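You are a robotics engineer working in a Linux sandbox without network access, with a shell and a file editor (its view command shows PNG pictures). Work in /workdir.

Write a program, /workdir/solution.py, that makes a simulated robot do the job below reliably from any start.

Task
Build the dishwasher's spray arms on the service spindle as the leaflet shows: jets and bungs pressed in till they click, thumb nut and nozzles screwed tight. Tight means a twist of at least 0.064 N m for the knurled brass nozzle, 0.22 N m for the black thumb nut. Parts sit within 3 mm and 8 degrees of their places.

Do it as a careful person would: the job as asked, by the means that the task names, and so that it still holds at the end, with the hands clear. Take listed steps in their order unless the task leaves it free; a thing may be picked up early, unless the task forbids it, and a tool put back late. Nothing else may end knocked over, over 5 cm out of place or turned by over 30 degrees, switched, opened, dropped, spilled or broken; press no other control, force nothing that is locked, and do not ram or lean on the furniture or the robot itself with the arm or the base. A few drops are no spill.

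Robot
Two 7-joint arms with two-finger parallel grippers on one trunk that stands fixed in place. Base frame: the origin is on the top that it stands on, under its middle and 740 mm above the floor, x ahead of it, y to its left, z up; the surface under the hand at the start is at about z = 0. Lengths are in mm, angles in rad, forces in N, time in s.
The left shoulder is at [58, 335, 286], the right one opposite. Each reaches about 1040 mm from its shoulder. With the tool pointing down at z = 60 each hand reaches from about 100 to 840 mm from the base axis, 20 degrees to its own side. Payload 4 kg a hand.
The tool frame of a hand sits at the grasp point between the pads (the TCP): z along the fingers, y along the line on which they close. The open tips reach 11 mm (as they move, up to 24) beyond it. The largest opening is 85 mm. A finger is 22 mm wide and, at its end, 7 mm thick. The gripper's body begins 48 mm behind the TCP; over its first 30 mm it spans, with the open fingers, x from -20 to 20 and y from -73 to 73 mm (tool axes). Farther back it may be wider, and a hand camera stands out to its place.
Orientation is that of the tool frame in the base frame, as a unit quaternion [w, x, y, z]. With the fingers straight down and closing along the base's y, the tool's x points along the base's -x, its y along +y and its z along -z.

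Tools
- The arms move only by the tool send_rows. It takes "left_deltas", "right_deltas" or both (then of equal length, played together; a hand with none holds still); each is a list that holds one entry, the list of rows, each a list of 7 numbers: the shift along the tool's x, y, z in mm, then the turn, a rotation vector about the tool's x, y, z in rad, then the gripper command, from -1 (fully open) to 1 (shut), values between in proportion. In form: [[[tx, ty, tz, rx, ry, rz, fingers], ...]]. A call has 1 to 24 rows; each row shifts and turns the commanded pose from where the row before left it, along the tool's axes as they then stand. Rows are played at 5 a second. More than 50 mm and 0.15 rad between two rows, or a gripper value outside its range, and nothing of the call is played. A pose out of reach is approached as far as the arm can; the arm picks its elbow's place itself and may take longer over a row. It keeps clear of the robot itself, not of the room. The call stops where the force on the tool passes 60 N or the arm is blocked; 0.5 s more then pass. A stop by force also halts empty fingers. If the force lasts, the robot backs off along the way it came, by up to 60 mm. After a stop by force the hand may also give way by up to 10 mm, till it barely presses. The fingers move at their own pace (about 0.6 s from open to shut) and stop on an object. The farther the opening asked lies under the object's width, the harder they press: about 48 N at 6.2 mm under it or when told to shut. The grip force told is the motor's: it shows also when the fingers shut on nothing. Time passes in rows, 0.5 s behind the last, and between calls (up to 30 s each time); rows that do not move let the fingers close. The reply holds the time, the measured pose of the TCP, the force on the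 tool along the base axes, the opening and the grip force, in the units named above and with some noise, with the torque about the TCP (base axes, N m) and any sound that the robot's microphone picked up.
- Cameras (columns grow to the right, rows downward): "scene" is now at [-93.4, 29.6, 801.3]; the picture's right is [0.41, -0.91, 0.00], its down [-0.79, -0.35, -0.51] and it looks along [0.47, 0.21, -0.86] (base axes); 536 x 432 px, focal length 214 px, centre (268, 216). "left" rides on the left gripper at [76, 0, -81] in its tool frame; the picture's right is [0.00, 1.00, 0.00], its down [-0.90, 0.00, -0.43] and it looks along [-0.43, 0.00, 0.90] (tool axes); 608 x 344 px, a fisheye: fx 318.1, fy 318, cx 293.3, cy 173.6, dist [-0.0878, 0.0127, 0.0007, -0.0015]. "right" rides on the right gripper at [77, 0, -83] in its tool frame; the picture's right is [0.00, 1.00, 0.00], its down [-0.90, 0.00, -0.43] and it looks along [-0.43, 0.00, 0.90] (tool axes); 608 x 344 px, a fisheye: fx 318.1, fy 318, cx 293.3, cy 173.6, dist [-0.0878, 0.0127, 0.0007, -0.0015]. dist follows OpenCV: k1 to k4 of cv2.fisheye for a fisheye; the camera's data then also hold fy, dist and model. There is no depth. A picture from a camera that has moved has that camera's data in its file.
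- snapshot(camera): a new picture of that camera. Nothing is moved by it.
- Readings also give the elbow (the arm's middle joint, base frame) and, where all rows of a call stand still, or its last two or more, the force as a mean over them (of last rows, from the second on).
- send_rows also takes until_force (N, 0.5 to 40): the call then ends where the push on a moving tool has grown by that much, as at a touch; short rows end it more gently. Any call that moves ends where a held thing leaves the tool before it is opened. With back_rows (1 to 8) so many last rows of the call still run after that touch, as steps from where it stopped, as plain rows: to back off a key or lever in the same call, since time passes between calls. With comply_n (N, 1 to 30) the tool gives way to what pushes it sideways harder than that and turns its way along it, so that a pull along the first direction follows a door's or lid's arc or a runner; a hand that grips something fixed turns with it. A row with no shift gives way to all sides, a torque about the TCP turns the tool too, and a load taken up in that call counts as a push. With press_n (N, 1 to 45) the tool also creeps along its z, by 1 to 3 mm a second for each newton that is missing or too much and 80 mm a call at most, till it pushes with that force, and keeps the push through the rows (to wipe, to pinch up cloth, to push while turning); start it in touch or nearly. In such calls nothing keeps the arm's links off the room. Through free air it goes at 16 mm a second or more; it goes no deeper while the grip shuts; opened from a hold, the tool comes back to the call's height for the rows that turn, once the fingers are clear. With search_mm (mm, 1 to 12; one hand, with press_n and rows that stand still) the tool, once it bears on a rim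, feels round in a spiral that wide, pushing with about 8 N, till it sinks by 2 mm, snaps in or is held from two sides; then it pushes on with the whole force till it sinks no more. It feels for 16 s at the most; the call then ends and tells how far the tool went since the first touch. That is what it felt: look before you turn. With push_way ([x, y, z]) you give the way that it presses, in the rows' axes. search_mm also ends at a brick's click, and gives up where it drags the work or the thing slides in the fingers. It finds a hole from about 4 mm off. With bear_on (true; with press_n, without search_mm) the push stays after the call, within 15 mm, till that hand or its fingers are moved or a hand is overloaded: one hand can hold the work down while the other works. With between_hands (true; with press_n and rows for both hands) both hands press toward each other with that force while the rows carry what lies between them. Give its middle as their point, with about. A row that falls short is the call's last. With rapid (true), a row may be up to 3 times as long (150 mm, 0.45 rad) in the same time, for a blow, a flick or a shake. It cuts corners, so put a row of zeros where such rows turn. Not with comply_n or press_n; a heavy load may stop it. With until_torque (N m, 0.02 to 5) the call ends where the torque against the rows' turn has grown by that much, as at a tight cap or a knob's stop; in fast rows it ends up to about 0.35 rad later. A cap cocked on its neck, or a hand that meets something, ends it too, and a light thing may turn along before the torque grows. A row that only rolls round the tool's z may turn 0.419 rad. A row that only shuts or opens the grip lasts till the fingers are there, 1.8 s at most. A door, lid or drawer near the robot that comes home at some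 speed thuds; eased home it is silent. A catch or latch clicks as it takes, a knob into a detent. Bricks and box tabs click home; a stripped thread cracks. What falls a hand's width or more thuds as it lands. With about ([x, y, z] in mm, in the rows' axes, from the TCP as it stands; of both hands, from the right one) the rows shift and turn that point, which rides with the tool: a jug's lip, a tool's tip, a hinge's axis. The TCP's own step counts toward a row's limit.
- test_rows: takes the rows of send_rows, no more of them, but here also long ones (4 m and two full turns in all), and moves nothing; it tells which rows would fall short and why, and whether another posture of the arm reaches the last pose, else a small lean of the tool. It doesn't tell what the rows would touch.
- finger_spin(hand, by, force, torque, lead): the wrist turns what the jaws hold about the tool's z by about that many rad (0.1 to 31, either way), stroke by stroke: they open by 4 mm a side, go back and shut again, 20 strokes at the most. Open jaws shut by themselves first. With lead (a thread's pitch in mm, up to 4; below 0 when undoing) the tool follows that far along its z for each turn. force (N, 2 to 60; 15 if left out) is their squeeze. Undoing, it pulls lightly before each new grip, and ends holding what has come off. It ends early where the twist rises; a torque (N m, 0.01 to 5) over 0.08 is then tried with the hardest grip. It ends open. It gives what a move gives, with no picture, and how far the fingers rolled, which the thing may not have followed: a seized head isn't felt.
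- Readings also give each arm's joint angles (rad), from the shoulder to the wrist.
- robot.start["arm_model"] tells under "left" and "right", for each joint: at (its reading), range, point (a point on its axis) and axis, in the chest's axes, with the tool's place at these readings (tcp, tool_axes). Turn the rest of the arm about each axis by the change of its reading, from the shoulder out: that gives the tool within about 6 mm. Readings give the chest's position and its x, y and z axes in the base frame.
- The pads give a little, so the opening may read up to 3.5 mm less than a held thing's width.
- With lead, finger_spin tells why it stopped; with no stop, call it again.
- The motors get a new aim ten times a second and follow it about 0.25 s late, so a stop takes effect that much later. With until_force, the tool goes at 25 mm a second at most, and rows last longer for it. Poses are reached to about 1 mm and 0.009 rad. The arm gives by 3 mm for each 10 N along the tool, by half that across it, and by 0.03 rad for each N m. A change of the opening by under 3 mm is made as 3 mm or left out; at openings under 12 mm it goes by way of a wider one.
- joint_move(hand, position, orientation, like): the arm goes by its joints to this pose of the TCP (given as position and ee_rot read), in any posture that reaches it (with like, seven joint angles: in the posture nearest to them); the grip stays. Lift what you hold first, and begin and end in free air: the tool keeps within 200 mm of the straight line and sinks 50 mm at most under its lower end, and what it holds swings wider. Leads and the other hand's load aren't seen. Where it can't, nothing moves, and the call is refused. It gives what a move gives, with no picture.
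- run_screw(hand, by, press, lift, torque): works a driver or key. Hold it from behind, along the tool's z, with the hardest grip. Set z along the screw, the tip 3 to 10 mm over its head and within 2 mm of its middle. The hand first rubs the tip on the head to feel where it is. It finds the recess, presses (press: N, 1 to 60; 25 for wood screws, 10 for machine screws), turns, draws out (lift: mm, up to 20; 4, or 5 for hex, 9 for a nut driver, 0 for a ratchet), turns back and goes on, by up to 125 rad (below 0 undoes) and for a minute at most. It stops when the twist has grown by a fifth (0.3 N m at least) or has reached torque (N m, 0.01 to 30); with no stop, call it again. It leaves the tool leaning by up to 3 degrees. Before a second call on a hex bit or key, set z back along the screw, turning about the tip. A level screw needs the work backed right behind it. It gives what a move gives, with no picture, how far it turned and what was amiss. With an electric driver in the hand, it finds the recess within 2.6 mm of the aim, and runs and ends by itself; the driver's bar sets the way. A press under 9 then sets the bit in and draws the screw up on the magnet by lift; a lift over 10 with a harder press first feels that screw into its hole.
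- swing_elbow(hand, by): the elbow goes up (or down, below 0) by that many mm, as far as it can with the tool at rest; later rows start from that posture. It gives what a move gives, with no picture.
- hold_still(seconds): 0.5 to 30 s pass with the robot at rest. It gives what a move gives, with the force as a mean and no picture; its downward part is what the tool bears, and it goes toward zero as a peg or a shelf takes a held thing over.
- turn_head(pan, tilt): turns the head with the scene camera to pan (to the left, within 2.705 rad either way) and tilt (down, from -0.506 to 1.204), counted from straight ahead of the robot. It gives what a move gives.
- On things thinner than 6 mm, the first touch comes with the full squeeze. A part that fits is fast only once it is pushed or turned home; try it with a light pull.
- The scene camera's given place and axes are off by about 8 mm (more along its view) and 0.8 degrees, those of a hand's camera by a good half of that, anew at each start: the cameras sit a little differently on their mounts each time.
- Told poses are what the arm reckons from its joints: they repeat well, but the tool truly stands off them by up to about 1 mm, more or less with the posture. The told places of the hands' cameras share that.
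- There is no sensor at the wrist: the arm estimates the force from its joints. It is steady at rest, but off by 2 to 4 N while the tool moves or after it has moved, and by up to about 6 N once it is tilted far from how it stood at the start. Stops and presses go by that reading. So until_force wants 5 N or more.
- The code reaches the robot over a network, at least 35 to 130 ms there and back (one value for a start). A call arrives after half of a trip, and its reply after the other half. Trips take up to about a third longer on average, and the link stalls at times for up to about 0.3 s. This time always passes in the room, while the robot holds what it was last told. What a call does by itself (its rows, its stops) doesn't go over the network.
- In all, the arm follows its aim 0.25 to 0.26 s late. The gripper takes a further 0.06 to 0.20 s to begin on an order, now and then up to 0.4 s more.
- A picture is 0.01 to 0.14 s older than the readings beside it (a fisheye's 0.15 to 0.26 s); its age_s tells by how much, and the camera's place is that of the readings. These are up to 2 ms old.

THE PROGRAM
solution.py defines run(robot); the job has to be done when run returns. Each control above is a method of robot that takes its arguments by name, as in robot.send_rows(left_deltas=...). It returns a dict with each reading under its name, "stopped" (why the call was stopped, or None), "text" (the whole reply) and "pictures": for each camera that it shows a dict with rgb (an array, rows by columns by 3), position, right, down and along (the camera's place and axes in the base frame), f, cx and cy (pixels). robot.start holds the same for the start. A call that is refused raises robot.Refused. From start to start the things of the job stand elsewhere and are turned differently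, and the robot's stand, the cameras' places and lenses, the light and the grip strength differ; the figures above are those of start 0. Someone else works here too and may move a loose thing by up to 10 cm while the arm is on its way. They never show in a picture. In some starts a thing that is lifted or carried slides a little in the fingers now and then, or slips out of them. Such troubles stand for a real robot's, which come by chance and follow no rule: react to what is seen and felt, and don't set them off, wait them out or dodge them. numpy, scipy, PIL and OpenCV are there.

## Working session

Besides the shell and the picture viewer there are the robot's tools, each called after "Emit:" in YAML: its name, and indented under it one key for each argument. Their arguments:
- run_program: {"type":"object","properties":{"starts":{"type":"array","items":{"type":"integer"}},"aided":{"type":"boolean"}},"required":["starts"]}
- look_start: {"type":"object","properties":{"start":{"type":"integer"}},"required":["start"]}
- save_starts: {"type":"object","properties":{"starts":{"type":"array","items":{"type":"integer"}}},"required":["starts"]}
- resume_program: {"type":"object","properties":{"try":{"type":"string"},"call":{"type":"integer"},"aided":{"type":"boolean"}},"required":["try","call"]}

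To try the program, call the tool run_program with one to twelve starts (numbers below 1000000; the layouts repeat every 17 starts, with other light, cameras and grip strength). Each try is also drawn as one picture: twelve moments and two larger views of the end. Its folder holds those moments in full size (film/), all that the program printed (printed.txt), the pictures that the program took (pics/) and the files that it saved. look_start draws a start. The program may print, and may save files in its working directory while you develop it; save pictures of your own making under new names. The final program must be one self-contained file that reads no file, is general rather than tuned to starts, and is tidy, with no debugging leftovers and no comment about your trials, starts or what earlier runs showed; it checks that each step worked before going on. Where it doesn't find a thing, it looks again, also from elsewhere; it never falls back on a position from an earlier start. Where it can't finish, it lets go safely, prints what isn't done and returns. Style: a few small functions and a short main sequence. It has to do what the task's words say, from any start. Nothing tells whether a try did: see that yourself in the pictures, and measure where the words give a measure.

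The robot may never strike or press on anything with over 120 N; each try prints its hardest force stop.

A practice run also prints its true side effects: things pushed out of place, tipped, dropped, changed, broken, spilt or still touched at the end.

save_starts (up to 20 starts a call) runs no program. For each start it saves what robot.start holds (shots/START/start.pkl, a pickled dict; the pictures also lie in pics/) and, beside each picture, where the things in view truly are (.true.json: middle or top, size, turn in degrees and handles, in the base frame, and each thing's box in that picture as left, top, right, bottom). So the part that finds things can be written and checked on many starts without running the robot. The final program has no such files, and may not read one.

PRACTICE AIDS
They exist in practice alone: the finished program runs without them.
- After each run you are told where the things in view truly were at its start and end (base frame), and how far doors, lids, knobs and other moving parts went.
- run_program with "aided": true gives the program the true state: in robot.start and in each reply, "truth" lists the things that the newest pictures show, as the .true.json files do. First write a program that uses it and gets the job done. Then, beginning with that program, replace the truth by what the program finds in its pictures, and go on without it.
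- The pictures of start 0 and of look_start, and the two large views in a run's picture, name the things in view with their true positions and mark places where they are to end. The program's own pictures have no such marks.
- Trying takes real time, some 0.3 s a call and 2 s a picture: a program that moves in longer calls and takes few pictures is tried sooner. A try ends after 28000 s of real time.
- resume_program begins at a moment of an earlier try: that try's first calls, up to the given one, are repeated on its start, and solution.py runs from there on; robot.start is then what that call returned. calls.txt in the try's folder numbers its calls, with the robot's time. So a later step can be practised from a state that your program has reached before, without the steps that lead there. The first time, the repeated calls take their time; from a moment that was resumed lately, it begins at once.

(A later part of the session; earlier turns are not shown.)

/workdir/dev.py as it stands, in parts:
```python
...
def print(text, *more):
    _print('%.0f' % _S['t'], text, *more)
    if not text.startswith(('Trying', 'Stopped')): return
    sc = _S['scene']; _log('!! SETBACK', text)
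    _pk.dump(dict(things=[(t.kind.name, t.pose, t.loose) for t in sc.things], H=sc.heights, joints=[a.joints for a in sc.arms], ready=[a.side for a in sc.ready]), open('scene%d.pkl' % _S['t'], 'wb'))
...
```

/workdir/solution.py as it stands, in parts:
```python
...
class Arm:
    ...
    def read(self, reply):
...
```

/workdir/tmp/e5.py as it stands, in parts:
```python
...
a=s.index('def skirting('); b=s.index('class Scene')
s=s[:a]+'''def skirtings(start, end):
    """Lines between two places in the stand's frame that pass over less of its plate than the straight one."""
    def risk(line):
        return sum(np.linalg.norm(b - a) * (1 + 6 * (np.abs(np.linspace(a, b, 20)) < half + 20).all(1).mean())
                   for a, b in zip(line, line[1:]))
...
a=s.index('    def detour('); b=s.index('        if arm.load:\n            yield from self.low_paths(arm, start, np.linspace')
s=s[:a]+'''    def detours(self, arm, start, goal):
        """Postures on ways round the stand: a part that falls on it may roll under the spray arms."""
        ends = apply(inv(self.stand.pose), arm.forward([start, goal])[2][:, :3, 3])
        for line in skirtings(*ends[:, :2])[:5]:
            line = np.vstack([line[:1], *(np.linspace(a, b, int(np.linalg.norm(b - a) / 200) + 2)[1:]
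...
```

Emit:
run_program:
  starts: [191,192,193,194,195,196,197,198,199,200,201,202]

```text
start 191: the program ran to its end; ended at 1483 s after 605 calls; force stops 0; side effects: none; picture: runs/057_start191/film.png
truly, at the start (base frame, mm): bearing ring middle [135.0, 34.0, 5.0], turned 47.0 degrees; grey wash arm middle [150.0, 137.0, 11.0], turned 7.0 degrees; spacer sleeve middle [482.0, -356.0, 15.0], turned 115.0 degrees; steel rinse arm middle [221.0, -163.0, 7.0], turned -83.0 degrees; blue jet middle [362.0, 226.0, 16.0], turned 127.0 degrees; blue jet middle [371.0, 119.0, 16.0], turned 81.0 degrees; blue jet middle [308.0, 440.0, 8.0], turned -71.0 degrees; blue jet middle [239.0, 218.0, 8.0], turned -103.0 degrees; blue jet middle [164.0, 251.0, 8.0], turned -78.0 degrees; blue jet middle [264.0, 59.0, 8.0], turned 76.0 degrees; red bung middle [355.0, 382.0, 11.0], turned 147.0 degrees; red bung middle [225.0, 375.0, 10.0], turned -105.0 degrees; knurled brass nozzle middle [518.0, 158.0, 10.0], turned 178.0 degrees; knurled brass nozzle middle [313.0, -34.0, 10.0], turned -137.0 degrees; black thumb nut middle [156.0, -91.0, 9.0], turned 170.0 degrees; spray arm leaflet middle [653.0, 56.0, 133.0], turned -91.0 degrees
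truly, at the end (base frame, mm): grey wash arm middle [390.0, 70.0, 48.0], turned -90.0 degrees; spacer sleeve middle [390.0, 71.0, 74.0], turned 154.0 degrees; steel rinse arm middle [390.0, 70.0, 96.0], turned 0.0 degrees; blue jet middle [390.0, -10.0, 63.0], turned -70.0 degrees; blue jet middle [390.0, 25.0, 63.0], turned 71.0 degrees; blue jet middle [391.0, -43.0, 63.0], turned -105.0 degrees; red bung middle [391.0, -76.0, 61.0], turned -51.0 degrees; knurled brass nozzle middle [473.0, 69.0, 109.0], turned 74.0 degrees; knurled brass nozzle middle [307.0, 70.0, 109.0], turned -150.0 degrees; black thumb nut middle [390.0, 70.0, 112.0], turned 166.0 degrees; small blue beaker rack middle [312.0, -720.0, 57.0], turned -90.0 degrees; long divider middle [335.0, -522.0, 36.0], turned 0.0 degrees; orange beaker middle [262.0, -925.0, 40.0], turned 0.0 degrees; orange beaker middle [350.0, -925.0, 40.0], turned 0.0 degrees; short divider middle [335.0, -470.0, 36.0], turned 0.0 degrees; hold-down grid middle [475.0, -720.0, 14.0], turned -90.0 degrees
Trying again, as the jet does not lie as it did.
Trying again, as the jet does not lie as it did.

start 192: the program ran to its end; ended at 1753 s after 692 calls; force stops 0; side effects: none; picture: runs/057_start192/film.png
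truly, at the start (base frame, mm): bearing ring middle [199.0, -173.0, 5.0], turned -158.0 degrees; grey wash arm middle [148.0, 63.0, 11.0], turned 96.0 degrees; spacer sleeve middle [236.0, 67.0, 15.0], turned -51.0 degrees; steel rinse arm middle [382.0, -291.0, 7.0], turned 108.0 degrees; blue jet middle [510.0, 277.0, 8.0], turned -61.0 degrees; blue jet middle [323.0, 154.0, 8.0], turned -101.0 degrees; blue jet middle [300.0, -38.0, 8.0], turned -48.0 degrees; blue jet middle [172.0, 271.0, 8.0], turned 151.0 degrees; blue jet middle [259.0, 249.0, 8.0], turned 93.0 degrees; blue jet middle [326.0, 222.0, 8.0], turned 50.0 degrees; red bung middle [493.0, 342.0, 11.0], turned -35.0 degrees; red bung middle [253.0, 422.0, 11.0], turned 88.0 degrees; knurled brass nozzle middle [484.0, -214.0, 10.0], turned -146.0 degrees; knurled brass nozzle middle [332.0, -134.0, 10.0], turned -52.0 degrees; black thumb nut middle [205.0, -256.0, 9.0], turned -137.0 degrees; short divider middle [335.0, -418.0, 36.0], turned 0.0 degrees
truly, at the end (base frame, mm): grey wash arm middle [390.0, 70.0, 48.0], turned 90.0 degrees; spacer sleeve middle [390.0, 70.0, 74.0], turned -4.0 degrees; steel rinse arm middle [390.0, 70.0, 96.0], turned -180.0 degrees; blue jet middle [391.0, -43.0, 63.0], turned -50.0 degrees; blue jet middle [391.0, 25.0, 63.0], turned -57.0 degrees; blue jet middle [391.0, -10.0, 63.0], turned -39.0 degrees; red bung middle [391.0, -76.0, 61.0], turned -25.0 degrees; red bung middle [390.0, 216.0, 61.0], turned 119.0 degrees; knurled brass nozzle middle [473.0, 70.0, 109.0], turned -113.0 degrees; knurled brass nozzle middle [307.0, 70.0, 109.0], turned 53.0 degrees; black thumb nut middle [390.0, 70.0, 112.0], turned -133.0 degrees; small blue beaker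 rack middle [312.0, -720.0, 57.0], turned -90.0 degrees; long divider middle [335.0, -522.0, 36.0], turned 0.0 degrees; orange beaker middle [262.0, -925.0, 40.0], turned 0.0 degrees; orange beaker middle [350.0, -925.0, 40.0], turned 0.0 degrees; short divider middle [335.0, -470.0, 36.0], turned 0.0 degrees
Trying again, as the jet slipped.
Trying again, as the jet does not sit right in the fingers.
Trying again, as the jet does not sit right in the fingers.
Trying again, as the jet slipped.
Trying again, as the nozzle does not go down.

start 193: the program ran to its end; ended at 1477 s after 588 calls; force stops 0; side effects: none; picture: runs/057_start193/film.png
truly, at the start (base frame, mm): bearing ring middle [198.0, 680.0, 5.0], turned -49.0 degrees; grey wash arm middle [102.0, 517.0, 11.0], turned 159.0 degrees; spacer sleeve middle [473.0, 692.0, 15.0], turned -57.0 degrees; steel rinse arm middle [300.0, 311.0, 7.0], turned -92.0 degrees; blue jet middle [145.0, 900.0, 8.0], turned -29.0 degrees; blue jet middle [413.0, 685.0, 16.0], turned -60.0 degrees; blue jet middle [366.0, 554.0, 16.0], turned 152.0 degrees; blue jet middle [313.0, 573.0, 16.0], turned 49.0 degrees; blue jet middle [431.0, 863.0, 8.0], turned -128.0 degrees; blue jet middle [258.0, 651.0, 8.0], turned 65.0 degrees; red bung middle [166.0, 854.0, 11.0], turned 66.0 degrees; red bung middle [169.0, 774.0, 11.0], turned -9.0 degrees; knurled brass nozzle middle [381.0, 621.0, 18.0], turned 2.0 degrees; knurled brass nozzle middle [372.0, 714.0, 18.0], turned 94.0 degrees; black thumb nut middle [472.0, 333.0, 9.0], turned 10.0 degrees; red locking cap middle [435.0, 10.0, 10.0], turned 0.0 degrees
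truly, at the end (base frame, mm): grey wash arm middle [340.0, 620.0, 48.0], turned 90.0 degrees; spacer sleeve middle [339.0, 620.0, 74.0], turned -67.0 degrees; steel rinse arm middle [340.0, 620.0, 96.0], turned 0.0 degrees; blue jet middle [340.0, 540.0, 63.0], turned -50.0 degrees; blue jet middle [340.0, 575.0, 63.0], turned -73.0 degrees; blue jet middle [340.0, 700.0, 63.0], turned 151.0 degrees; blue jet middle [340.0, 665.0, 63.0], turned 101.0 degrees; blue jet middle [339.0, 507.0, 63.0], turned -63.0 degrees; blue jet middle [341.0, 733.0, 63.0], turned 152.0 degrees; red bung middle [339.0, 474.0, 61.0], turned 110.0 degrees; red bung middle [341.0, 767.0, 61.0], turned 2.0 degrees; knurled brass nozzle middle [257.0, 621.0, 109.0], turned 139.0 degrees; knurled brass nozzle middle [423.0, 620.0, 109.0], turned 118.0 degrees; black thumb nut middle [340.0, 620.0, 112.0], turned 107.0 degrees; orange beaker middle [212.0, -463.0, 40.0], turned 0.0 degrees; orange beaker middle [300.0, -463.0, 40.0], turned 0.0 degrees
Trying again, as the nozzle slipped.

start 194: the program ran to its end; ended at 1960 s after 831 calls; force stops 0; side effects: none; picture: runs/057_start194/film.png
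truly, at the start (base frame, mm): bearing ring middle [194.0, -336.0, 5.0], turned -109.0 degrees; grey wash arm middle [197.0, 0.0, 11.0], turned -84.0 degrees; spacer sleeve middle [290.0, -277.0, 15.0], turned 153.0 degrees; steel rinse arm middle [495.0, -336.0, 7.0], turned 30.0 degrees; blue jet middle [185.0, 249.0, 8.0], turned -117.0 degrees; blue jet middle [133.0, 264.0, 8.0], turned 96.0 degrees; blue jet middle [447.0, 365.0, 8.0], turned -74.0 degrees; blue jet middle [349.0, -16.0, 16.0], turned 28.0 degrees; blue jet middle [305.0, 49.0, 16.0], turned 143.0 degrees; blue jet middle [459.0, 54.0, 8.0], turned 15.0 degrees; red bung middle [78.0, 128.0, 11.0], turned 38.0 degrees; red bung middle [524.0, 277.0, 11.0], turned 164.0 degrees; knurled brass nozzle middle [99.0, -164.0, 10.0], turned 36.0 degrees; knurled brass nozzle middle [348.0, 50.0, 18.0], turned -7.0 degrees; black thumb nut middle [217.0, -235.0, 9.0], turned 73.0 degrees; spray arm leaflet middle [612.0, 9.0, 133.0], turned -90.0 degrees
truly, at the end (base frame, mm): grey wash arm middle [340.0, 20.0, 48.0], turned -90.0 degrees; spacer sleeve middle [340.0, 20.0, 74.0], turned 119.0 degrees; steel rinse arm middle [340.0, 20.0, 96.0], turned 0.0 degrees; blue jet middle [340.0, 133.0, 63.0], turned -140.0 degrees; blue jet middle [340.0, 65.0, 63.0], turned 71.0 degrees; blue jet middle [340.0, 100.0, 63.0], turned 48.0 degrees; red bung middle [340.0, 166.0, 61.0], turned -30.0 degrees; knurled brass nozzle middle [423.0, 20.0, 109.0], turned -114.0 degrees; knurled brass nozzle middle [257.0, 20.0, 109.0], turned 43.0 degrees; black thumb nut middle [340.0, 20.0, 112.0], turned 121.0 degrees; small blue beaker rack middle [262.0, -770.0, 57.0], turned -90.0 degrees; long divider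 middle [285.0, -572.0, 36.0], turned 0.0 degrees; short divider middle [285.0, -520.0, 36.0], turned 0.0 degrees; short divider middle [285.0, -468.0, 36.0], turned 0.0 degrees; hold-down grid middle [425.0, -770.0, 14.0], turned -90.0 degrees; red locking cap middle [435.0, -590.0, 10.0], turned 0.0 degrees
Trying again, as the wash arm slipped.
Trying again, as the jet does not sit right in the fingers.
Trying again, as the jet does not lie as it did.
Trying again, as the fingers missed the jet.
Trying again, as the nozzle does not lie as it did.
Trying again, as the nozzle does not lie as it did.
Trying again, as the nozzle does not go down.

start 195: the program ran to its end; ended at 1529 s after 618 calls; force stops 0; side effects: none; picture: runs/057_start195/film.png
truly, at the start (base frame, mm): bearing ring middle [330.0, -247.0, 5.0], turned -77.0 degrees; grey wash arm middle [255.0, -30.0, 11.0], turned -90.0 degrees; spacer sleeve middle [462.0, -308.0, 15.0], turned 178.0 degrees; steel rinse arm middle [228.0, -395.0, 7.0], turned -138.0 degrees; blue jet middle [169.0, 44.0, 8.0], turned 169.0 degrees; blue jet middle [511.0, 98.0, 8.0], turned 136.0 degrees; blue jet middle [293.0, 369.0, 8.0], turned 64.0 degrees; blue jet middle [472.0, 43.0, 16.0], turned -38.0 degrees; blue jet middle [256.0, 170.0, 8.0], turned -155.0 degrees; blue jet middle [304.0, 106.0, 8.0], turned -73.0 degrees; red bung middle [69.0, 133.0, 11.0], turned 54.0 degrees; red bung middle [95.0, 48.0, 11.0], turned 26.0 degrees; knurled brass nozzle middle [340.0, -62.0, 17.0], turned 71.0 degrees; knurled brass nozzle middle [167.0, -85.0, 10.0], turned 141.0 degrees; black thumb nut middle [509.0, -83.0, 9.0], turned 128.0 degrees; short divider middle [335.0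, -518.0, 36.0], turned 0.0 degrees
truly, at the end (base frame, mm): grey wash arm middle [390.0, -30.0, 48.0], turned -90.0 degrees; steel rinse arm middle [389.0, -30.0, 96.0], turned 180.0 degrees; blue jet middle [390.0, -110.0, 63.0], turned -41.0 degrees; blue jet middle [389.0, -143.0, 63.0], turned -66.0 degrees; blue jet middle [390.0, -75.0, 63.0], turned -50.0 degrees; red bung middle [391.0, 116.0, 61.0], turned 1.0 degrees; red bung middle [389.0, -176.0, 61.0], turned 61.0 degrees; knurled brass nozzle middle [472.0, -31.0, 109.0], turned -64.0 degrees; knurled brass nozzle middle [306.0, -30.0, 109.0], turned 56.0 degrees; black thumb nut middle [390.0, -30.0, 112.0], turned -50.0 degrees; long divider middle [335.0, -622.0, 36.0], turned 0.0 degrees; short divider middle [335.0, -570.0, 36.0], turned 0.0 degrees; small blue beaker rack middle [312.0, -820.0, 57.0], turned -90.0 degrees; short divider middle [335.0, -518.0, 36.0], turned 0.0 degrees; red locking cap middle [485.0, -640.0, 10.0], turned 0.0 degrees; hold-down grid middle [475.0, -820.0, 14.0], turned -90.0 degrees

start 196: the program ran to its end; ended at 1516 s after 626 calls; force stops 0; side effects: none; picture: runs/057_start196/film.png
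truly, at the start (base frame, mm): bearing ring middle [297.0, 358.0, 5.0], turned -149.0 degrees; grey wash arm middle [161.0, 671.0, 11.0], turned -144.0 degrees; spacer sleeve middle [526.0, 332.0, 15.0], turned -143.0 degrees; steel rinse arm middle [400.0, 188.0, 7.0], turned 9.0 degrees; blue jet middle [505.0, 729.0, 8.0], turned -96.0 degrees; blue jet middle [194.0, 901.0, 8.0], turned 72.0 degrees; blue jet middle [385.0, 622.0, 16.0], turned 31.0 degrees; blue jet middle [514.0, 641.0, 8.0], turned -65.0 degrees; blue jet middle [578.0, 914.0, 8.0], turned 128.0 degrees; blue jet middle [429.0, 559.0, 16.0], turned 23.0 degrees; red bung middle [507.0, 574.0, 11.0], turned -150.0 degrees; red bung middle [507.0, 845.0, 11.0], turned 97.0 degrees; knurled brass nozzle middle [202.0, 452.0, 10.0], turned 146.0 degrees; knurled brass nozzle middle [430.0, 498.0, 18.0], turned -109.0 degrees; black thumb nut middle [269.0, 496.0, 9.0], turned -50.0 degrees; short divider middle [335.0, 30.0, 36.0], turned 0.0 degrees
truly, at the end (base frame, mm): grey wash arm middle [390.0, 570.0, 48.0], turned -90.0 degrees; spacer sleeve middle [390.0, 570.0, 74.0], turned -68.0 degrees; steel rinse arm middle [390.0, 570.0, 96.0], turned 0.0 degrees; blue jet middle [390.0, 490.0, 63.0], turned -50.0 degrees; blue jet middle [390.0, 525.0, 63.0], turned -40.0 degrees; blue jet middle [390.0, 457.0, 63.0], turned -30.0 degrees; blue jet middle [390.0, 615.0, 63.0], turned -139.0 degrees; red bung middle [390.0, 424.0, 61.0], turned 106.0 degrees; knurled brass nozzle middle [307.0, 570.0, 109.0], turned 79.0 degrees; knurled brass nozzle middle [473.0, 569.0, 109.0], turned 124.0 degrees; black thumb nut middle [390.0, 570.0, 112.0], turned -165.0 degrees; orange beaker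 middle [262.0, -513.0, 40.0], turned 0.0 degrees; orange beaker middle [350.0, -513.0, 40.0], turned 0.0 degrees; orange beaker middle [438.0, -513.0, 40.0], turned 0.0 degrees; orange beaker middle [262.0, -425.0, 40.0], turned 0.0 degrees; orange beaker middle [350.0, -425.0, 40.0], turned 0.0 degrees
Trying again, as the jet slipped.
Trying again, as the nozzle does not lie as it did.

start 197: the program ran to its end; ended at 1653 s after 672 calls; force stops 0; side effects: none; picture: runs/057_start197/film.png
truly, at the start (base frame, mm): bearing ring middle [213.0, -276.0, 5.0], turned -83.0 degrees; grey wash arm middle [249.0, -30.0, 11.0], turned -91.0 degrees; spacer sleeve middle [424.0, -205.0, 15.0], turned -96.0 degrees; steel rinse arm middle [341.0, -326.0, 7.0], turned 88.0 degrees; blue jet middle [427.0, 22.0, 16.0], turned 5.0 degrees; blue jet middle [371.0, 71.0, 16.0], turned 74.0 degrees; blue jet middle [318.0, 145.0, 8.0], turned 94.0 degrees; blue jet middle [306.0, -15.0, 8.0], turned 84.0 degrees; blue jet middle [427.0, 91.0, 16.0], turned 27.0 degrees; blue jet middle [132.0, 199.0, 8.0], turned -103.0 degrees; red bung middle [190.0, -2.0, 11.0], turned 175.0 degrees; red bung middle [408.0, 365.0, 11.0], turned 77.0 degrees; knurled brass nozzle middle [191.0, -123.0, 10.0], turned 70.0 degrees; knurled brass nozzle middle [510.0, 82.0, 10.0], turned 102.0 degrees; black thumb nut middle [504.0, -44.0, 9.0], turned 8.0 degrees; spray arm leaflet middle [650.0, -28.0, 133.0], turned -93.0 degrees
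truly, at the end (base frame, mm): grey wash arm middle [390.0, -30.0, 48.0], turned -90.0 degrees; steel rinse arm middle [390.0, -30.0, 96.0], turned 0.0 degrees; blue jet middle [390.0, -75.0, 63.0], turned -87.0 degrees; blue jet middle [390.0, -110.0, 63.0], turned -20.0 degrees; blue jet middle [391.0, 83.0, 63.0], turned 49.0 degrees; blue jet middle [390.0, 15.0, 63.0], turned 105.0 degrees; blue jet middle [389.0, -143.0, 63.0], turned -71.0 degrees; red bung middle [391.0, 116.0, 61.0], turned 153.0 degrees; red bung middle [389.0, -176.0, 61.0], turned -94.0 degrees; knurled brass nozzle middle [307.0, -31.0, 109.0], turned -59.0 degrees; knurled brass nozzle middle [473.0, -30.0, 109.0], turned -155.0 degrees; black thumb nut middle [390.0, -30.0, 112.0], turned -38.0 degrees; long divider middle [335.0, -622.0, 36.0], turned 0.0 degrees; short divider middle [335.0, -570.0, 36.0], turned 0.0 degrees; small blue beaker rack middle [312.0, -820.0, 57.0], turned -90.0 degrees; short divider middle [335.0, -518.0, 36.0], turned 0.0 degrees
Trying again, as the jet does not lie as it did.
Trying again, as the wash arm slipped.
Trying again, as the jet slipped.

start 198: the program ran to its end; ended at 1559 s after 634 calls; force stops 0; side effects: none; picture: runs/057_start198/film.png
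truly, at the start (base frame, mm): bearing ring middle [273.0, -221.0, 5.0], turned 125.0 degrees; grey wash arm middle [216.0, 33.0, 11.0], turned 124.0 degrees; spacer sleeve middle [365.0, -152.0, 15.0], turned 20.0 degrees; steel rinse arm middle [488.0, -262.0, 7.0], turned -36.0 degrees; blue jet middle [195.0, 219.0, 8.0], turned -22.0 degrees; blue jet middle [241.0, 225.0, 8.0], turned -170.0 degrees; blue jet middle [464.0, 354.0, 8.0], turned -125.0 degrees; blue jet middle [309.0, 241.0, 8.0], turned -43.0 degrees; blue jet middle [422.0, 82.0, 16.0], turned -158.0 degrees; blue jet middle [383.0, -24.0, 16.0], turned 37.0 degrees; red bung middle [518.0, 196.0, 11.0], turned -175.0 degrees; red bung middle [513.0, 151.0, 11.0], turned 83.0 degrees; knurled brass nozzle middle [376.0, 118.0, 18.0], turned -22.0 degrees; knurled brass nozzle middle [195.0, -225.0, 10.0], turned 37.0 degrees; black thumb nut middle [517.0, 87.0, 9.0], turned 134.0 degrees; spray arm leaflet middle [659.0, 62.0, 133.0], turned -90.0 degrees
truly, at the end (base frame, mm): grey wash arm middle [390.0, 70.0, 48.0], turned 90.0 degrees; steel rinse arm middle [390.0, 70.0, 96.0], turned 1.0 degrees; blue jet middle [389.0, -43.0, 63.0], turned -18.0 degrees; blue jet middle [390.0, 25.0, 63.0], turned -51.0 degrees; blue jet middle [390.0, -10.0, 63.0], turned -100.0 degrees; red bung middle [389.0, -76.0, 61.0], turned 76.0 degrees; knurled brass nozzle middle [473.0, 70.0, 109.0], turned -68.0 degrees; knurled brass nozzle middle [307.0, 69.0, 109.0], turned 62.0 degrees; black thumb nut middle [390.0, 70.0, 112.0], turned 64.0 degrees; small blue beaker rack middle [312.0, -720.0, 57.0], turned -90.0 degrees; long divider middle [335.0, -522.0, 36.0], turned 0.0 degrees;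 orange beaker middle [262.0, -925.0, 40.0], turned 0.0 degrees; orange beaker middle [350.0, -925.0, 40.0], turned 0.0 degrees; short divider middle [335.0, -470.0, 36.0], turned 0.0 degrees; hold-down grid middle [475.0, -720.0, 14.0], turned -90.0 degrees; orange beaker middle [438.0, -925.0, 40.0], turned 0.0 degrees
Trying again, as the jet does not lie as it did.
Trying again, as the jet slipped.

start 199: the program ran to its end; ended at 1526 s after 608 calls; force stops 0; side effects: none; picture: runs/057_start199/film.png
truly, at the start (base frame, mm): bearing ring middle [145.0, 49.0, 5.0], turned -57.0 degrees; grey wash arm middle [282.0, 16.0, 11.0], turned 94.0 degrees; spacer sleeve middle [174.0, -63.0, 15.0], turned -6.0 degrees; steel rinse arm middle [371.0, -222.0, 7.0], turned 152.0 degrees; blue jet middle [205.0, 382.0, 8.0], turned 60.0 degrees; blue jet middle [509.0, 258.0, 8.0], turned -106.0 degrees; blue jet middle [471.0, 193.0, 16.0], turned -64.0 degrees; blue jet middle [176.0, 212.0, 8.0], turned 44.0 degrees; blue jet middle [224.0, 216.0, 8.0], turned -179.0 degrees; blue jet middle [424.0, 257.0, 8.0], turned -73.0 degrees; red bung middle [499.0, 55.0, 11.0], turned 38.0 degrees; red bung middle [339.0, 465.0, 11.0], turned 69.0 degrees; knurled brass nozzle middle [395.0, -3.0, 18.0], turned 107.0 degrees; knurled brass nozzle middle [454.0, 104.0, 18.0], turned 68.0 degrees; black thumb nut middle [119.0, -117.0, 9.0], turned 27.0 degrees; spray arm leaflet middle [645.0, -24.0, 133.0], turned -85.0 degrees
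truly, at the end (base frame, mm): grey wash arm middle [390.0, 70.0, 48.0], turned 90.0 degrees; spacer sleeve middle [390.0, 70.0, 74.0], turned 68.0 degrees; steel rinse arm middle [390.0, 70.0, 96.0], turned -180.0 degrees; blue jet middle [390.0, -43.0, 63.0], turned -129.0 degrees; blue jet middle [390.0, 115.0, 63.0], turned 40.0 degrees; blue jet middle [390.0, -10.0, 63.0], turned -73.0 degrees; blue jet middle [390.0, 25.0, 63.0], turned -61.0 degrees; red bung middle [391.0, 216.0, 61.0], turned 8.0 degrees; red bung middle [390.0, -76.0, 61.0], turned -89.0 degrees; knurled brass nozzle middle [473.0, 70.0, 109.0], turned 53.0 degrees; knurled brass nozzle middle [307.0, 69.0, 109.0], turned -66.0 degrees; black thumb nut middle [390.0, 70.0, 112.0], turned 24.0 degrees; small blue beaker rack middle [312.0, -720.0, 57.0], turned -90.0 degrees; long divider middle [335.0, -522.0, 36.0], turned 0.0 degrees; orange beaker middle [262.0, -925.0, 40.0], turned 0.0 degrees; orange beaker middle [350.0, -925.0, 40.0], turned 0.0 degrees

start 200: the program ran to its end; ended at 1479 s after 607 calls; force stops 0; side effects: none; picture: runs/057_start200/film.png
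truly, at the start (base frame, mm): bearing ring middle [470.0, -109.0, 5.0], turned -128.0 degrees; grey wash arm middle [176.0, 30.0, 11.0], turned 99.0 degrees; spacer sleeve middle [285.0, -47.0, 15.0], turned 164.0 degrees; steel rinse arm middle [339.0, -260.0, 7.0], turned -97.0 degrees; blue jet middle [325.0, 409.0, 8.0], turned 151.0 degrees; blue jet middle [275.0, 164.0, 8.0], turned 26.0 degrees; blue jet middle [292.0, 81.0, 8.0], turned 16.0 degrees; blue jet middle [491.0, -7.0, 8.0], turned 6.0 degrees; blue jet middle [456.0, 257.0, 8.0], turned -177.0 degrees; blue jet middle [278.0, 236.0, 8.0], turned -143.0 degrees; red bung middle [482.0, 139.0, 11.0], turned -88.0 degrees; red bung middle [251.0, 49.0, 11.0], turned 173.0 degrees; knurled brass nozzle middle [430.0, 67.0, 18.0], turned 63.0 degrees; knurled brass nozzle middle [255.0, -124.0, 10.0], turned -34.0 degrees; black thumb nut middle [467.0, -274.0, 9.0], turned 46.0 degrees; spray arm leaflet middle [651.0, 142.0, 133.0], turned -88.0 degrees
truly, at the end (base frame, mm): grey wash arm middle [390.0, 70.0, 48.0], turned 90.0 degrees; spacer sleeve middle [390.0, 70.0, 74.0], turned 124.0 degrees; steel rinse arm middle [390.0, 70.0, 96.0], turned -180.0 degrees; blue jet middle [390.0, -10.0, 63.0], turned -46.0 degrees; blue jet middle [390.0, -43.0, 63.0], turned -37.0 degrees; blue jet middle [390.0, 25.0, 63.0], turned -132.0 degrees; red bung middle [390.0, -76.0, 61.0], turned -167.0 degrees; knurled brass nozzle middle [307.0, 70.0, 109.0], turned 9.0 degrees; knurled brass nozzle middle [473.0, 70.0, 109.0], turned -113.0 degrees; black thumb nut middle [390.0, 70.0, 112.0], turned -33.0 degrees; small blue beaker rack middle [312.0, -720.0, 57.0], turned -90.0 degrees;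 long divider middle [335.0, -522.0, 36.0], turned 0.0 degrees; orange beaker middle [262.0, -925.0, 40.0], turned 0.0 degrees; orange beaker middle [350.0, -925.0, 40.0], turned 0.0 degrees; short divider middle [335.0, -470.0, 36.0], turned 0.0 degrees; hold-down grid middle [475.0, -720.0, 14.0], turned -90.0 degrees
Trying again, as the fingers missed the jet.
Trying again, as the jet does not lie as it did.
Trying again, as the jet slipped.
Trying again, as the nozzle does not lie as it did.

start 201: the program ran to its end; ended at 1302 s after 506 calls; force stops 0; side effects: none; picture: runs/057_start201/film.png
truly, at the start (base frame, mm): bearing ring middle [323.0, 216.0, 5.0], turned 160.0 degrees; grey wash arm middle [256.0, 340.0, 11.0], turned -94.0 degrees; spacer sleeve middle [154.0, 379.0, 15.0], turned 74.0 degrees; steel rinse arm middle [194.0, 144.0, 7.0], turned 3.0 degrees; blue jet middle [288.0, 781.0, 8.0], turned -97.0 degrees; blue jet middle [461.0, 679.0, 8.0], turned 73.0 degrees; blue jet middle [178.0, 430.0, 8.0], turned 113.0 degrees; blue jet middle [279.0, 827.0, 8.0], turned -136.0 degrees; blue jet middle [61.0, 468.0, 8.0], turned -112.0 degrees; blue jet middle [129.0, 684.0, 8.0], turned 168.0 degrees; red bung middle [435.0, 737.0, 11.0], turned 175.0 degrees; red bung middle [459.0, 502.0, 11.0], turned 17.0 degrees; knurled brass nozzle middle [133.0, 216.0, 10.0], turned 114.0 degrees; knurled brass nozzle middle [431.0, 44.0, 10.0], turned -178.0 degrees; black thumb nut middle [462.0, 284.0, 9.0], turned -75.0 degrees; short divider middle [285.0, -68.0, 36.0], turned 0.0 degrees
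truly, at the end (base frame, mm): grey wash arm middle [340.0, 420.0, 48.0], turned -90.0 degrees; spacer sleeve middle [340.0, 420.0, 74.0], turned -13.0 degrees; steel rinse arm middle [340.0, 420.0, 96.0], turned 1.0 degrees; blue jet middle [340.0, 465.0, 63.0], turned 120.0 degrees; blue jet middle [340.0, 500.0, 63.0], turned 100.0 degrees; blue jet middle [340.0, 533.0, 63.0], turned 87.0 degrees; red bung middle [339.0, 274.0, 61.0], turned 42.0 degrees; red bung middle [340.0, 566.0, 61.0], turned 37.0 degrees; knurled brass nozzle middle [257.0, 419.0, 109.0], turned -67.0 degrees; knurled brass nozzle middle [423.0, 420.0, 109.0], turned 100.0 degrees; black thumb nut middle [340.0, 420.0, 112.0], turned -62.0 degrees; orange beaker middle [212.0, -663.0, 40.0], turned 0.0 degrees; orange beaker middle [300.0, -663.0, 40.0], turned 0.0 degrees; orange beaker middle [212.0, -575.0, 40.0], turned 0.0 degrees; orange beaker middle [300.0, -575.0, 40.0], turned 0.0 degrees; orange beaker middle [388.0, -663.0, 40.0], turned 0.0 degrees

start 202: the program ran to its end; ended at 1496 s after 595 calls; force stops 0; side effects: none; picture: runs/057_start202/film.png
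truly, at the start (base frame, mm): bearing ring middle [244.0, 167.0, 5.0], turned 44.0 degrees; grey wash arm middle [255.0, 370.0, 11.0], turned -90.0 degrees; spacer sleeve middle [199.0, 242.0, 15.0], turned 70.0 degrees; steel rinse arm middle [479.0, -21.0, 7.0], turned 25.0 degrees; blue jet middle [183.0, 468.0, 8.0], turned -60.0 degrees; blue jet middle [437.0, 458.0, 16.0], turned 65.0 degrees; blue jet middle [452.0, 571.0, 8.0], turned 43.0 degrees; blue jet middle [148.0, 512.0, 8.0], turned 78.0 degrees; blue jet middle [540.0, 649.0, 8.0], turned -179.0 degrees; blue jet middle [334.0, 482.0, 10.0], turned -153.0 degrees; red bung middle [523.0, 398.0, 11.0], turned -29.0 degrees; red bung middle [171.0, 380.0, 11.0], turned 82.0 degrees; knurled brass nozzle middle [159.0, 288.0, 10.0], turned 38.0 degrees; knurled brass nozzle middle [506.0, 290.0, 10.0], turned -129.0 degrees; black thumb nut middle [372.0, 114.0, 9.0], turned 178.0 degrees; short divider middle [335.0, -118.0, 36.0], turned 0.0 degrees
truly, at the end (base frame, mm): grey wash arm middle [390.0, 370.0, 48.0], turned -90.0 degrees; spacer sleeve middle [390.0, 369.0, 74.0], turned -3.0 degrees; steel rinse arm middle [390.0, 370.0, 96.0], turned 1.0 degrees; blue jet middle [389.0, 290.0, 63.0], turned -67.0 degrees; blue jet middle [389.0, 257.0, 63.0], turned -101.0 degrees; blue jet middle [389.0, 325.0, 63.0], turned -60.0 degrees; red bung middle [390.0, 516.0, 61.0], turned -125.0 degrees; red bung middle [389.0, 224.0, 61.0], turned 72.0 degrees; knurled brass nozzle middle [307.0, 369.0, 109.0], turned -56.0 degrees; knurled brass nozzle middle [473.0, 371.0, 109.0], turned 82.0 degrees; black thumb nut middle [390.0, 370.0, 112.0], turned -164.0 degrees; orange beaker middle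 [262.0, -713.0, 40.0], turned 0.0 degrees; orange beaker middle [262.0, -625.0, 40.0], turned 0.0 degrees; orange beaker middle [350.0, -713.0, 40.0], turned 0.0 degrees; orange beaker middle [350.0, -625.0, 40.0], turned 0.0 degrees; orange beaker middle [438.0, -713.0, 40.0], turned 0.0 degrees
Trying again, as the fingers missed the jet.
Trying again, as the jet does not lie as it did.
```

```bash
cd /workdir && cat tmp/ends2.py; ls runs/057_start191 runs/057_start191/film
python3 tmp/ends2.py 057 tmp/e057a.png 191 192 193 194 195 196; python3 tmp/ends2.py 057 tmp/e057b.png 197 198 199 200 201 202
```

```text
# the built set as the scene camera shows it in the last film moment
import sys,cv2,glob,numpy as np
run,out=sys.argv[1],sys.argv[2]; ims=[]
for s in sys.argv[3:]:
    im=cv2.imread(sorted(glob.glob(f'/workdir/runs/{run}_start{s}/film/*.png'))[-1])
    b,g,r=cv2.split(im.astype(float))
    blue=((b>r+35)&(b>g+15)).astype(np.uint8)
    n,lab,st,c=cv2.connectedComponentsWithStats(blue)
    c=c[(st[:,4]<25)&(st[:,4]>1)]
    near=[(np.linalg.norm(c-p,axis=1)<35).sum()-abs(p[0]-310)/40-abs(p[1]-185)/30 for p in c]
    p=c[np.argmax(near)]; x,y=np.mean(c[np.linalg.norm(c-p,axis=1)<50],0).astype(int)
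    im=cv2.resize(im[y-38:y+37,x-55:x+55],None,fx=4,fy=4,interpolation=cv2.INTER_CUBIC)
    cv2.putText(im,s,(5,22),0,.7,(0,255,255),2); ims.append(im)
while len(ims)%3: ims.append(ims[0]*0)
cv2.imwrite(out,np.vstack([np.hstack(ims[i:i+3]) for i in range(0,len(ims),3)]))
runs/057_start191:
calls.txt
film
film.png
pics
printed.txt
solution.py

runs/057_start191/film:
00_0s.png
01_46s.png
02_83s.png
03_153s.png
04_230s.png
05_319s.png
06_440s.png
07_607s.png
08_838s.png
09_1025s.png
10_1257s.png
11_1483s.png
```

View /workdir/tmp/e057a.png

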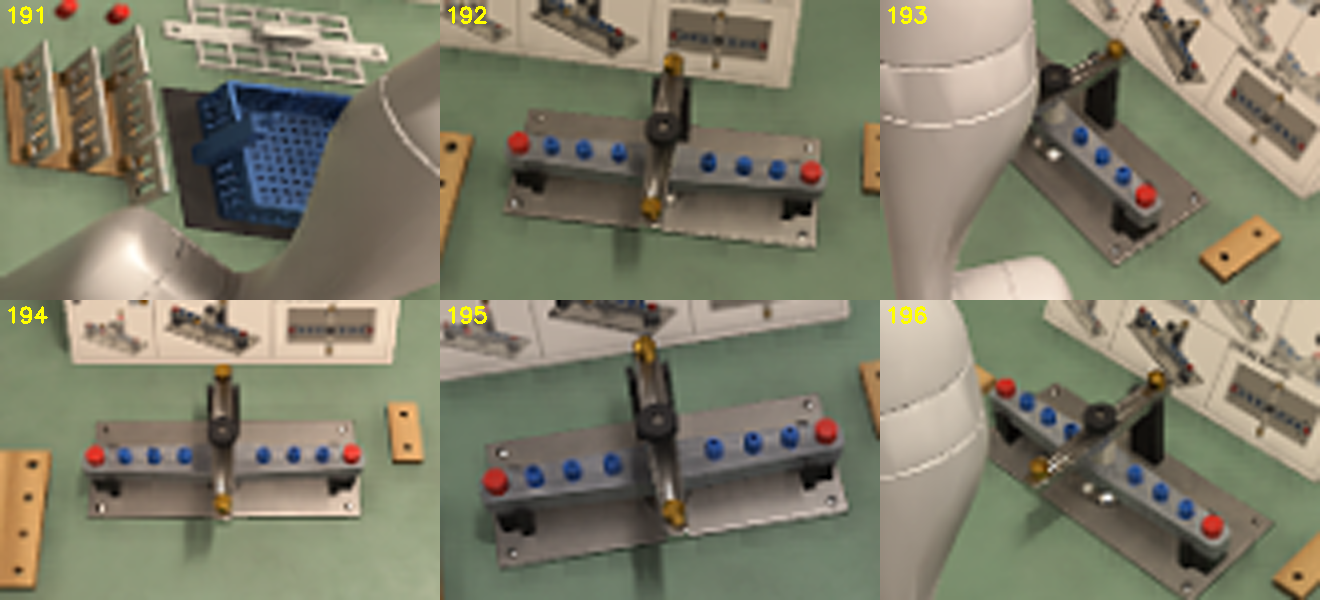

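View /workdir/tmp/e057b.png

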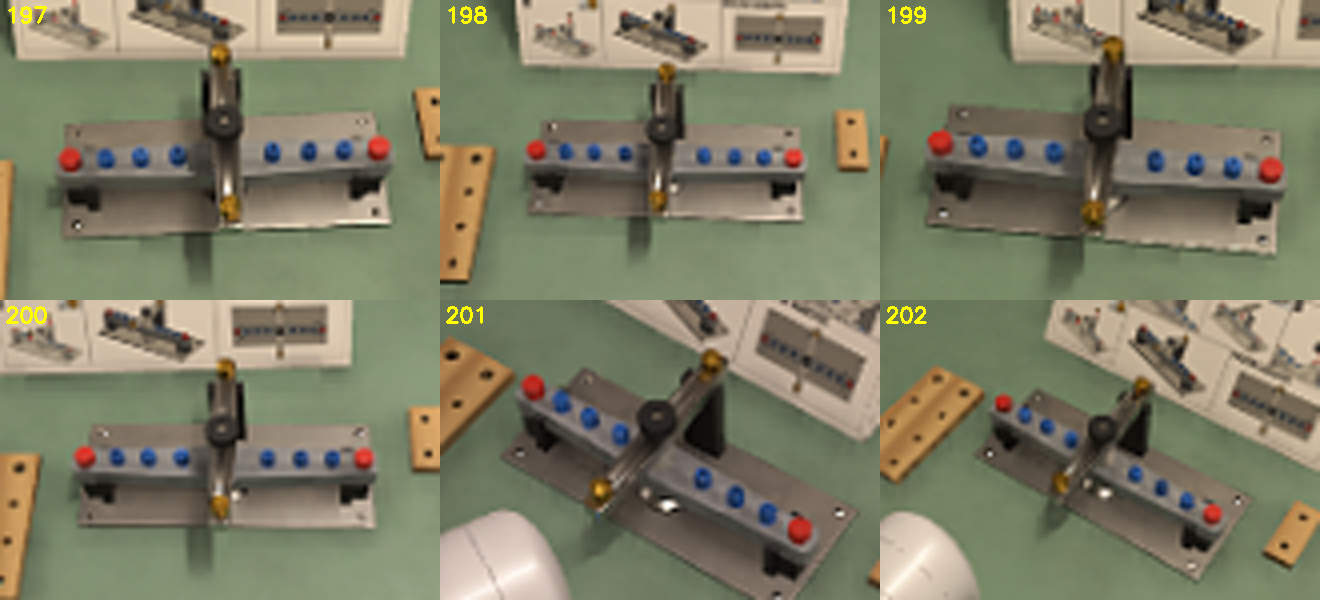

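View /workdir/runs/057_start198/film.png

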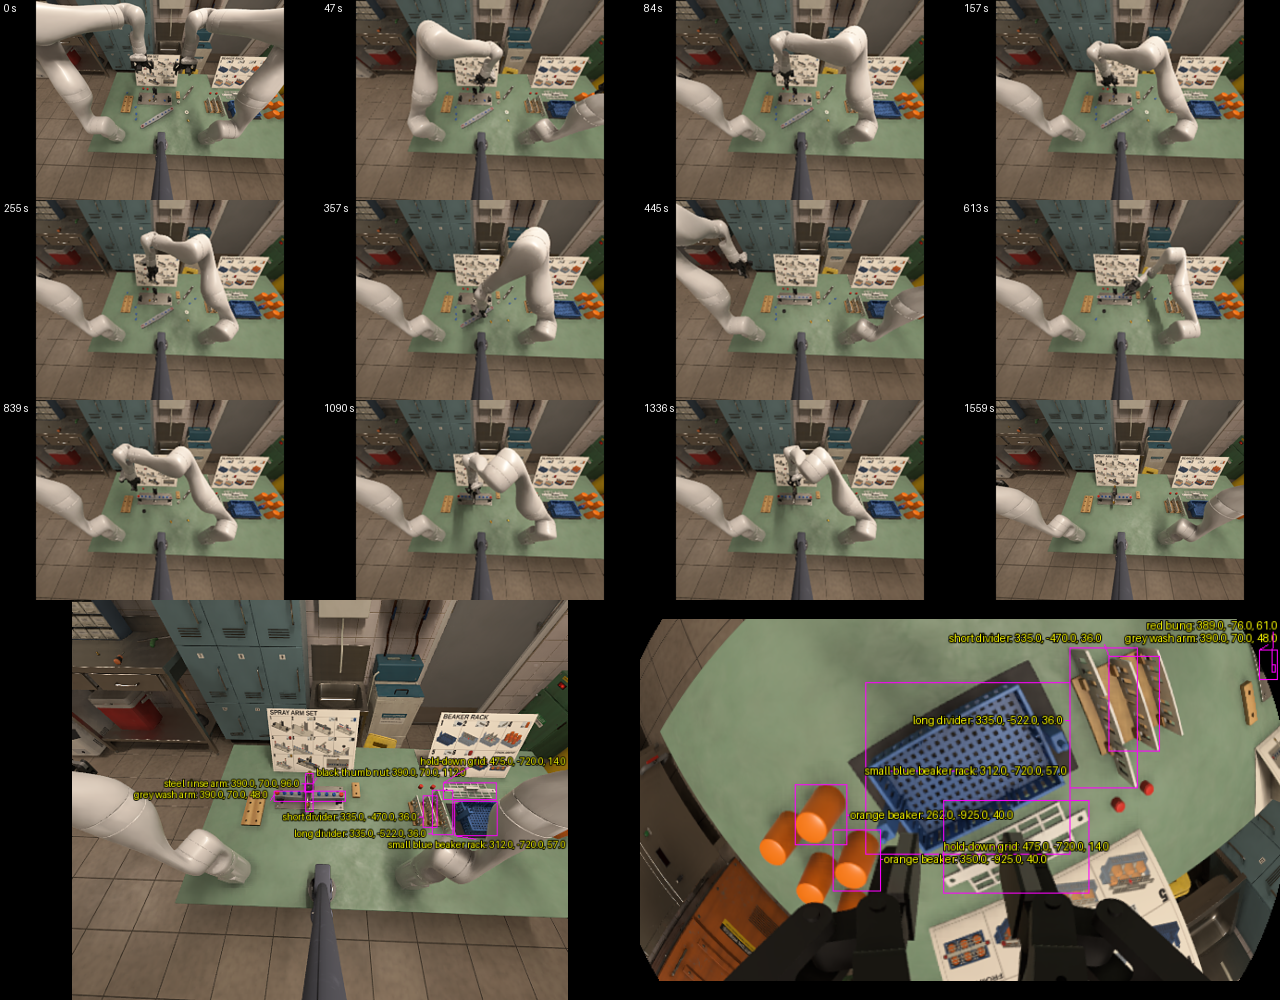

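```bash
cd /workdir && python3 - <<'EOF'
import cv2,glob
im=cv2.imread(sorted(glob.glob('runs/057_start191/film/*.png'))[-1]); print(im.shape)
cv2.imwrite('tmp/e191.png',cv2.resize(im[120:300,150:400],None,fx=4,fy=4,interpolation=cv2.INTER_CUBIC))
EOF
head -5 runs/057_start191/calls.txt | cut -c1-300; grep -c . runs/057_start191/calls.txt; grep -n finger_spin runs/057_start191/calls.txt | cut -c1-400; tail -3 runs/057_start191/calls.txt | cut -c1-300; cat runs/057_start191/printed.txt | cut -c1-300; ls runs/057_start191/pics | tail -4
```

```text
(400, 640, 3)
1 0.9 s send_rows
2 1.6 s send_rows
3 4.2 s joint_move
4 6.8 s joint_move
5 15.5 s joint_move
605
517:517 1025.4 s finger_spin
518:518 1084.9 s finger_spin
519:519 1136.5 s finger_spin
520:520 1148.2 s finger_spin
550:550 1256.8 s finger_spin
551:551 1282.1 s finger_spin
552:552 1293.4 s finger_spin
598:598 1425.8 s finger_spin
599:599 1462.9 s finger_spin
600:600 1474.3 s finger_spin
603 1477.3 s send_rows
604 1480.2 s joint_move
605 1483.1 s joint_move
Trying again, as the jet does not lie as it did.
Trying again, as the jet does not lie as it did.
631_left.json
631_left.png
642_left.json
642_left.png
```

View /workdir/tmp/e191.png

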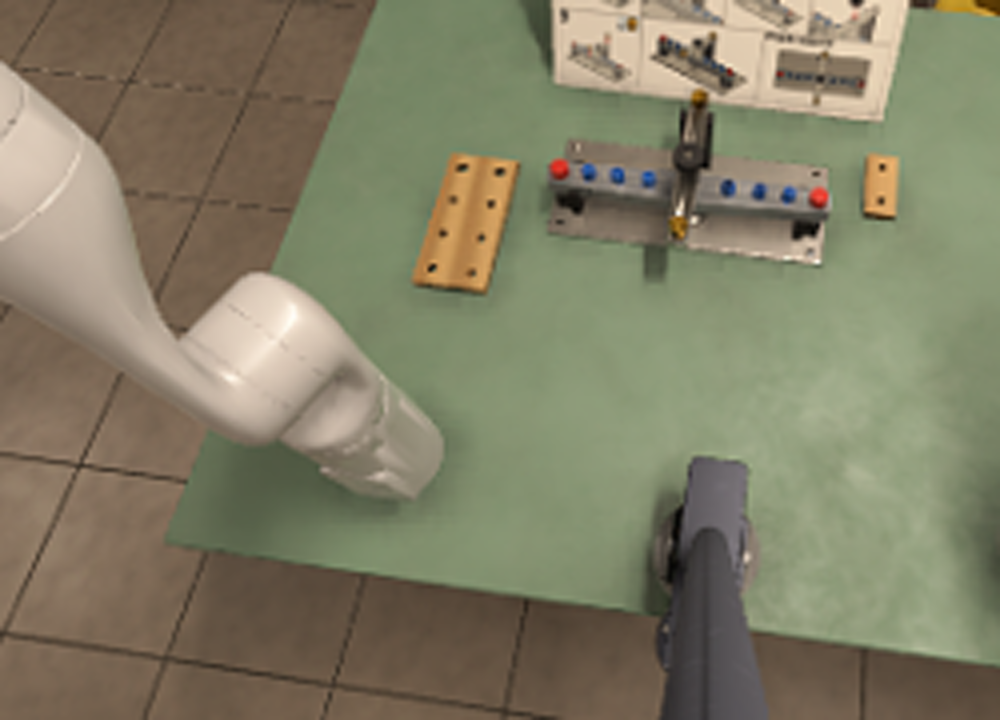

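```bash
cd /workdir && for s in 191 196 202; do cmp solution.py runs/057_start$s/solution.py && echo same; done; sed -n 1,22p solution.py; echo ---; grep -nE "open\(|pickle|truth|np\.load|imread|imwrite|print\(|sleep|TODO|debug" solution.py; echo ---; grep -niE "\b(trial|earlier run|start [0-9]+|practice|tuned)\b" solution.py; echo ---; python3 - <<'EOF'
import ast,re,glob,collections
src=open('/workdir/solution.py').read(); t=ast.parse(src)
names=[n.name for n in ast.walk(t) if isinstance(n,(ast.FunctionDef,ast.ClassDef))]
names+=[x.id for n in t.body if isinstance(n,ast.Assign) for tg in n.targets for x in ast.walk(tg) if isinstance(x,ast.Name)]
names+=[a.asname or a.name for n in t.body if isinstance(n,(ast.Import,ast.ImportFrom)) for a in n.names]
print('unused:',[n for n in names if len(re.findall(r'\b'+re.escape(n)+r'\b',src))<2 and not n.startswith('__')])
c=collections.Counter(); per=collections.defaultdict(set)
for f in sorted(glob.glob('/workdir/runs/057_start*/printed.txt')):
    for l in open(f):
        if l.strip():
            c[l.strip()]+=1
            if 'slipped' in l: per['slip'].add(f)
for k,v in c.most_common(): print(v,k)
print('tries with a slip',len(per['slip']),'retries',sum(c.values()))
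EOF
```

```text
same
same
same
"""Builds the dishwasher's spray arm set on the service spindle.

Lengths are in mm, angles in degrees unless they belong to joints, poses are 4 x 4 matrices.
A part's own frame has its origin in the middle of its lower end and z along its axis.
"""
import re
import time
from contextlib import suppress
from dataclasses import dataclass, replace
from functools import lru_cache, partial
from itertools import islice, product

import cv2
import numpy as np
from scipy import ndimage
from scipy.spatial.transform import Rotation

UP = np.array([0.0, 0.0, 1.0])


class Setback(Exception):
    """A step did not work out; it may be tried again."""
---
1388:    time.sleep(0.3)     # pictures lag behind the arm
1952:            print(f"Trying again, as {setback}.")
2015:        print(f"Stopped, as {setback}. Not done:", ", ".join(seat.kind.name for seat in todo))
---
---
unused: ['run']
7 Trying again, as the jet does not lie as it did.
6 Trying again, as the jet slipped.
4 Trying again, as the nozzle does not lie as it did.
3 Trying again, as the jet does not sit right in the fingers.
3 Trying again, as the fingers missed the jet.
2 Trying again, as the nozzle does not go down.
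2 Trying again, as the wash arm slipped.
1 Trying again, as the nozzle slipped.
tries with a slip 7 retries 28
```

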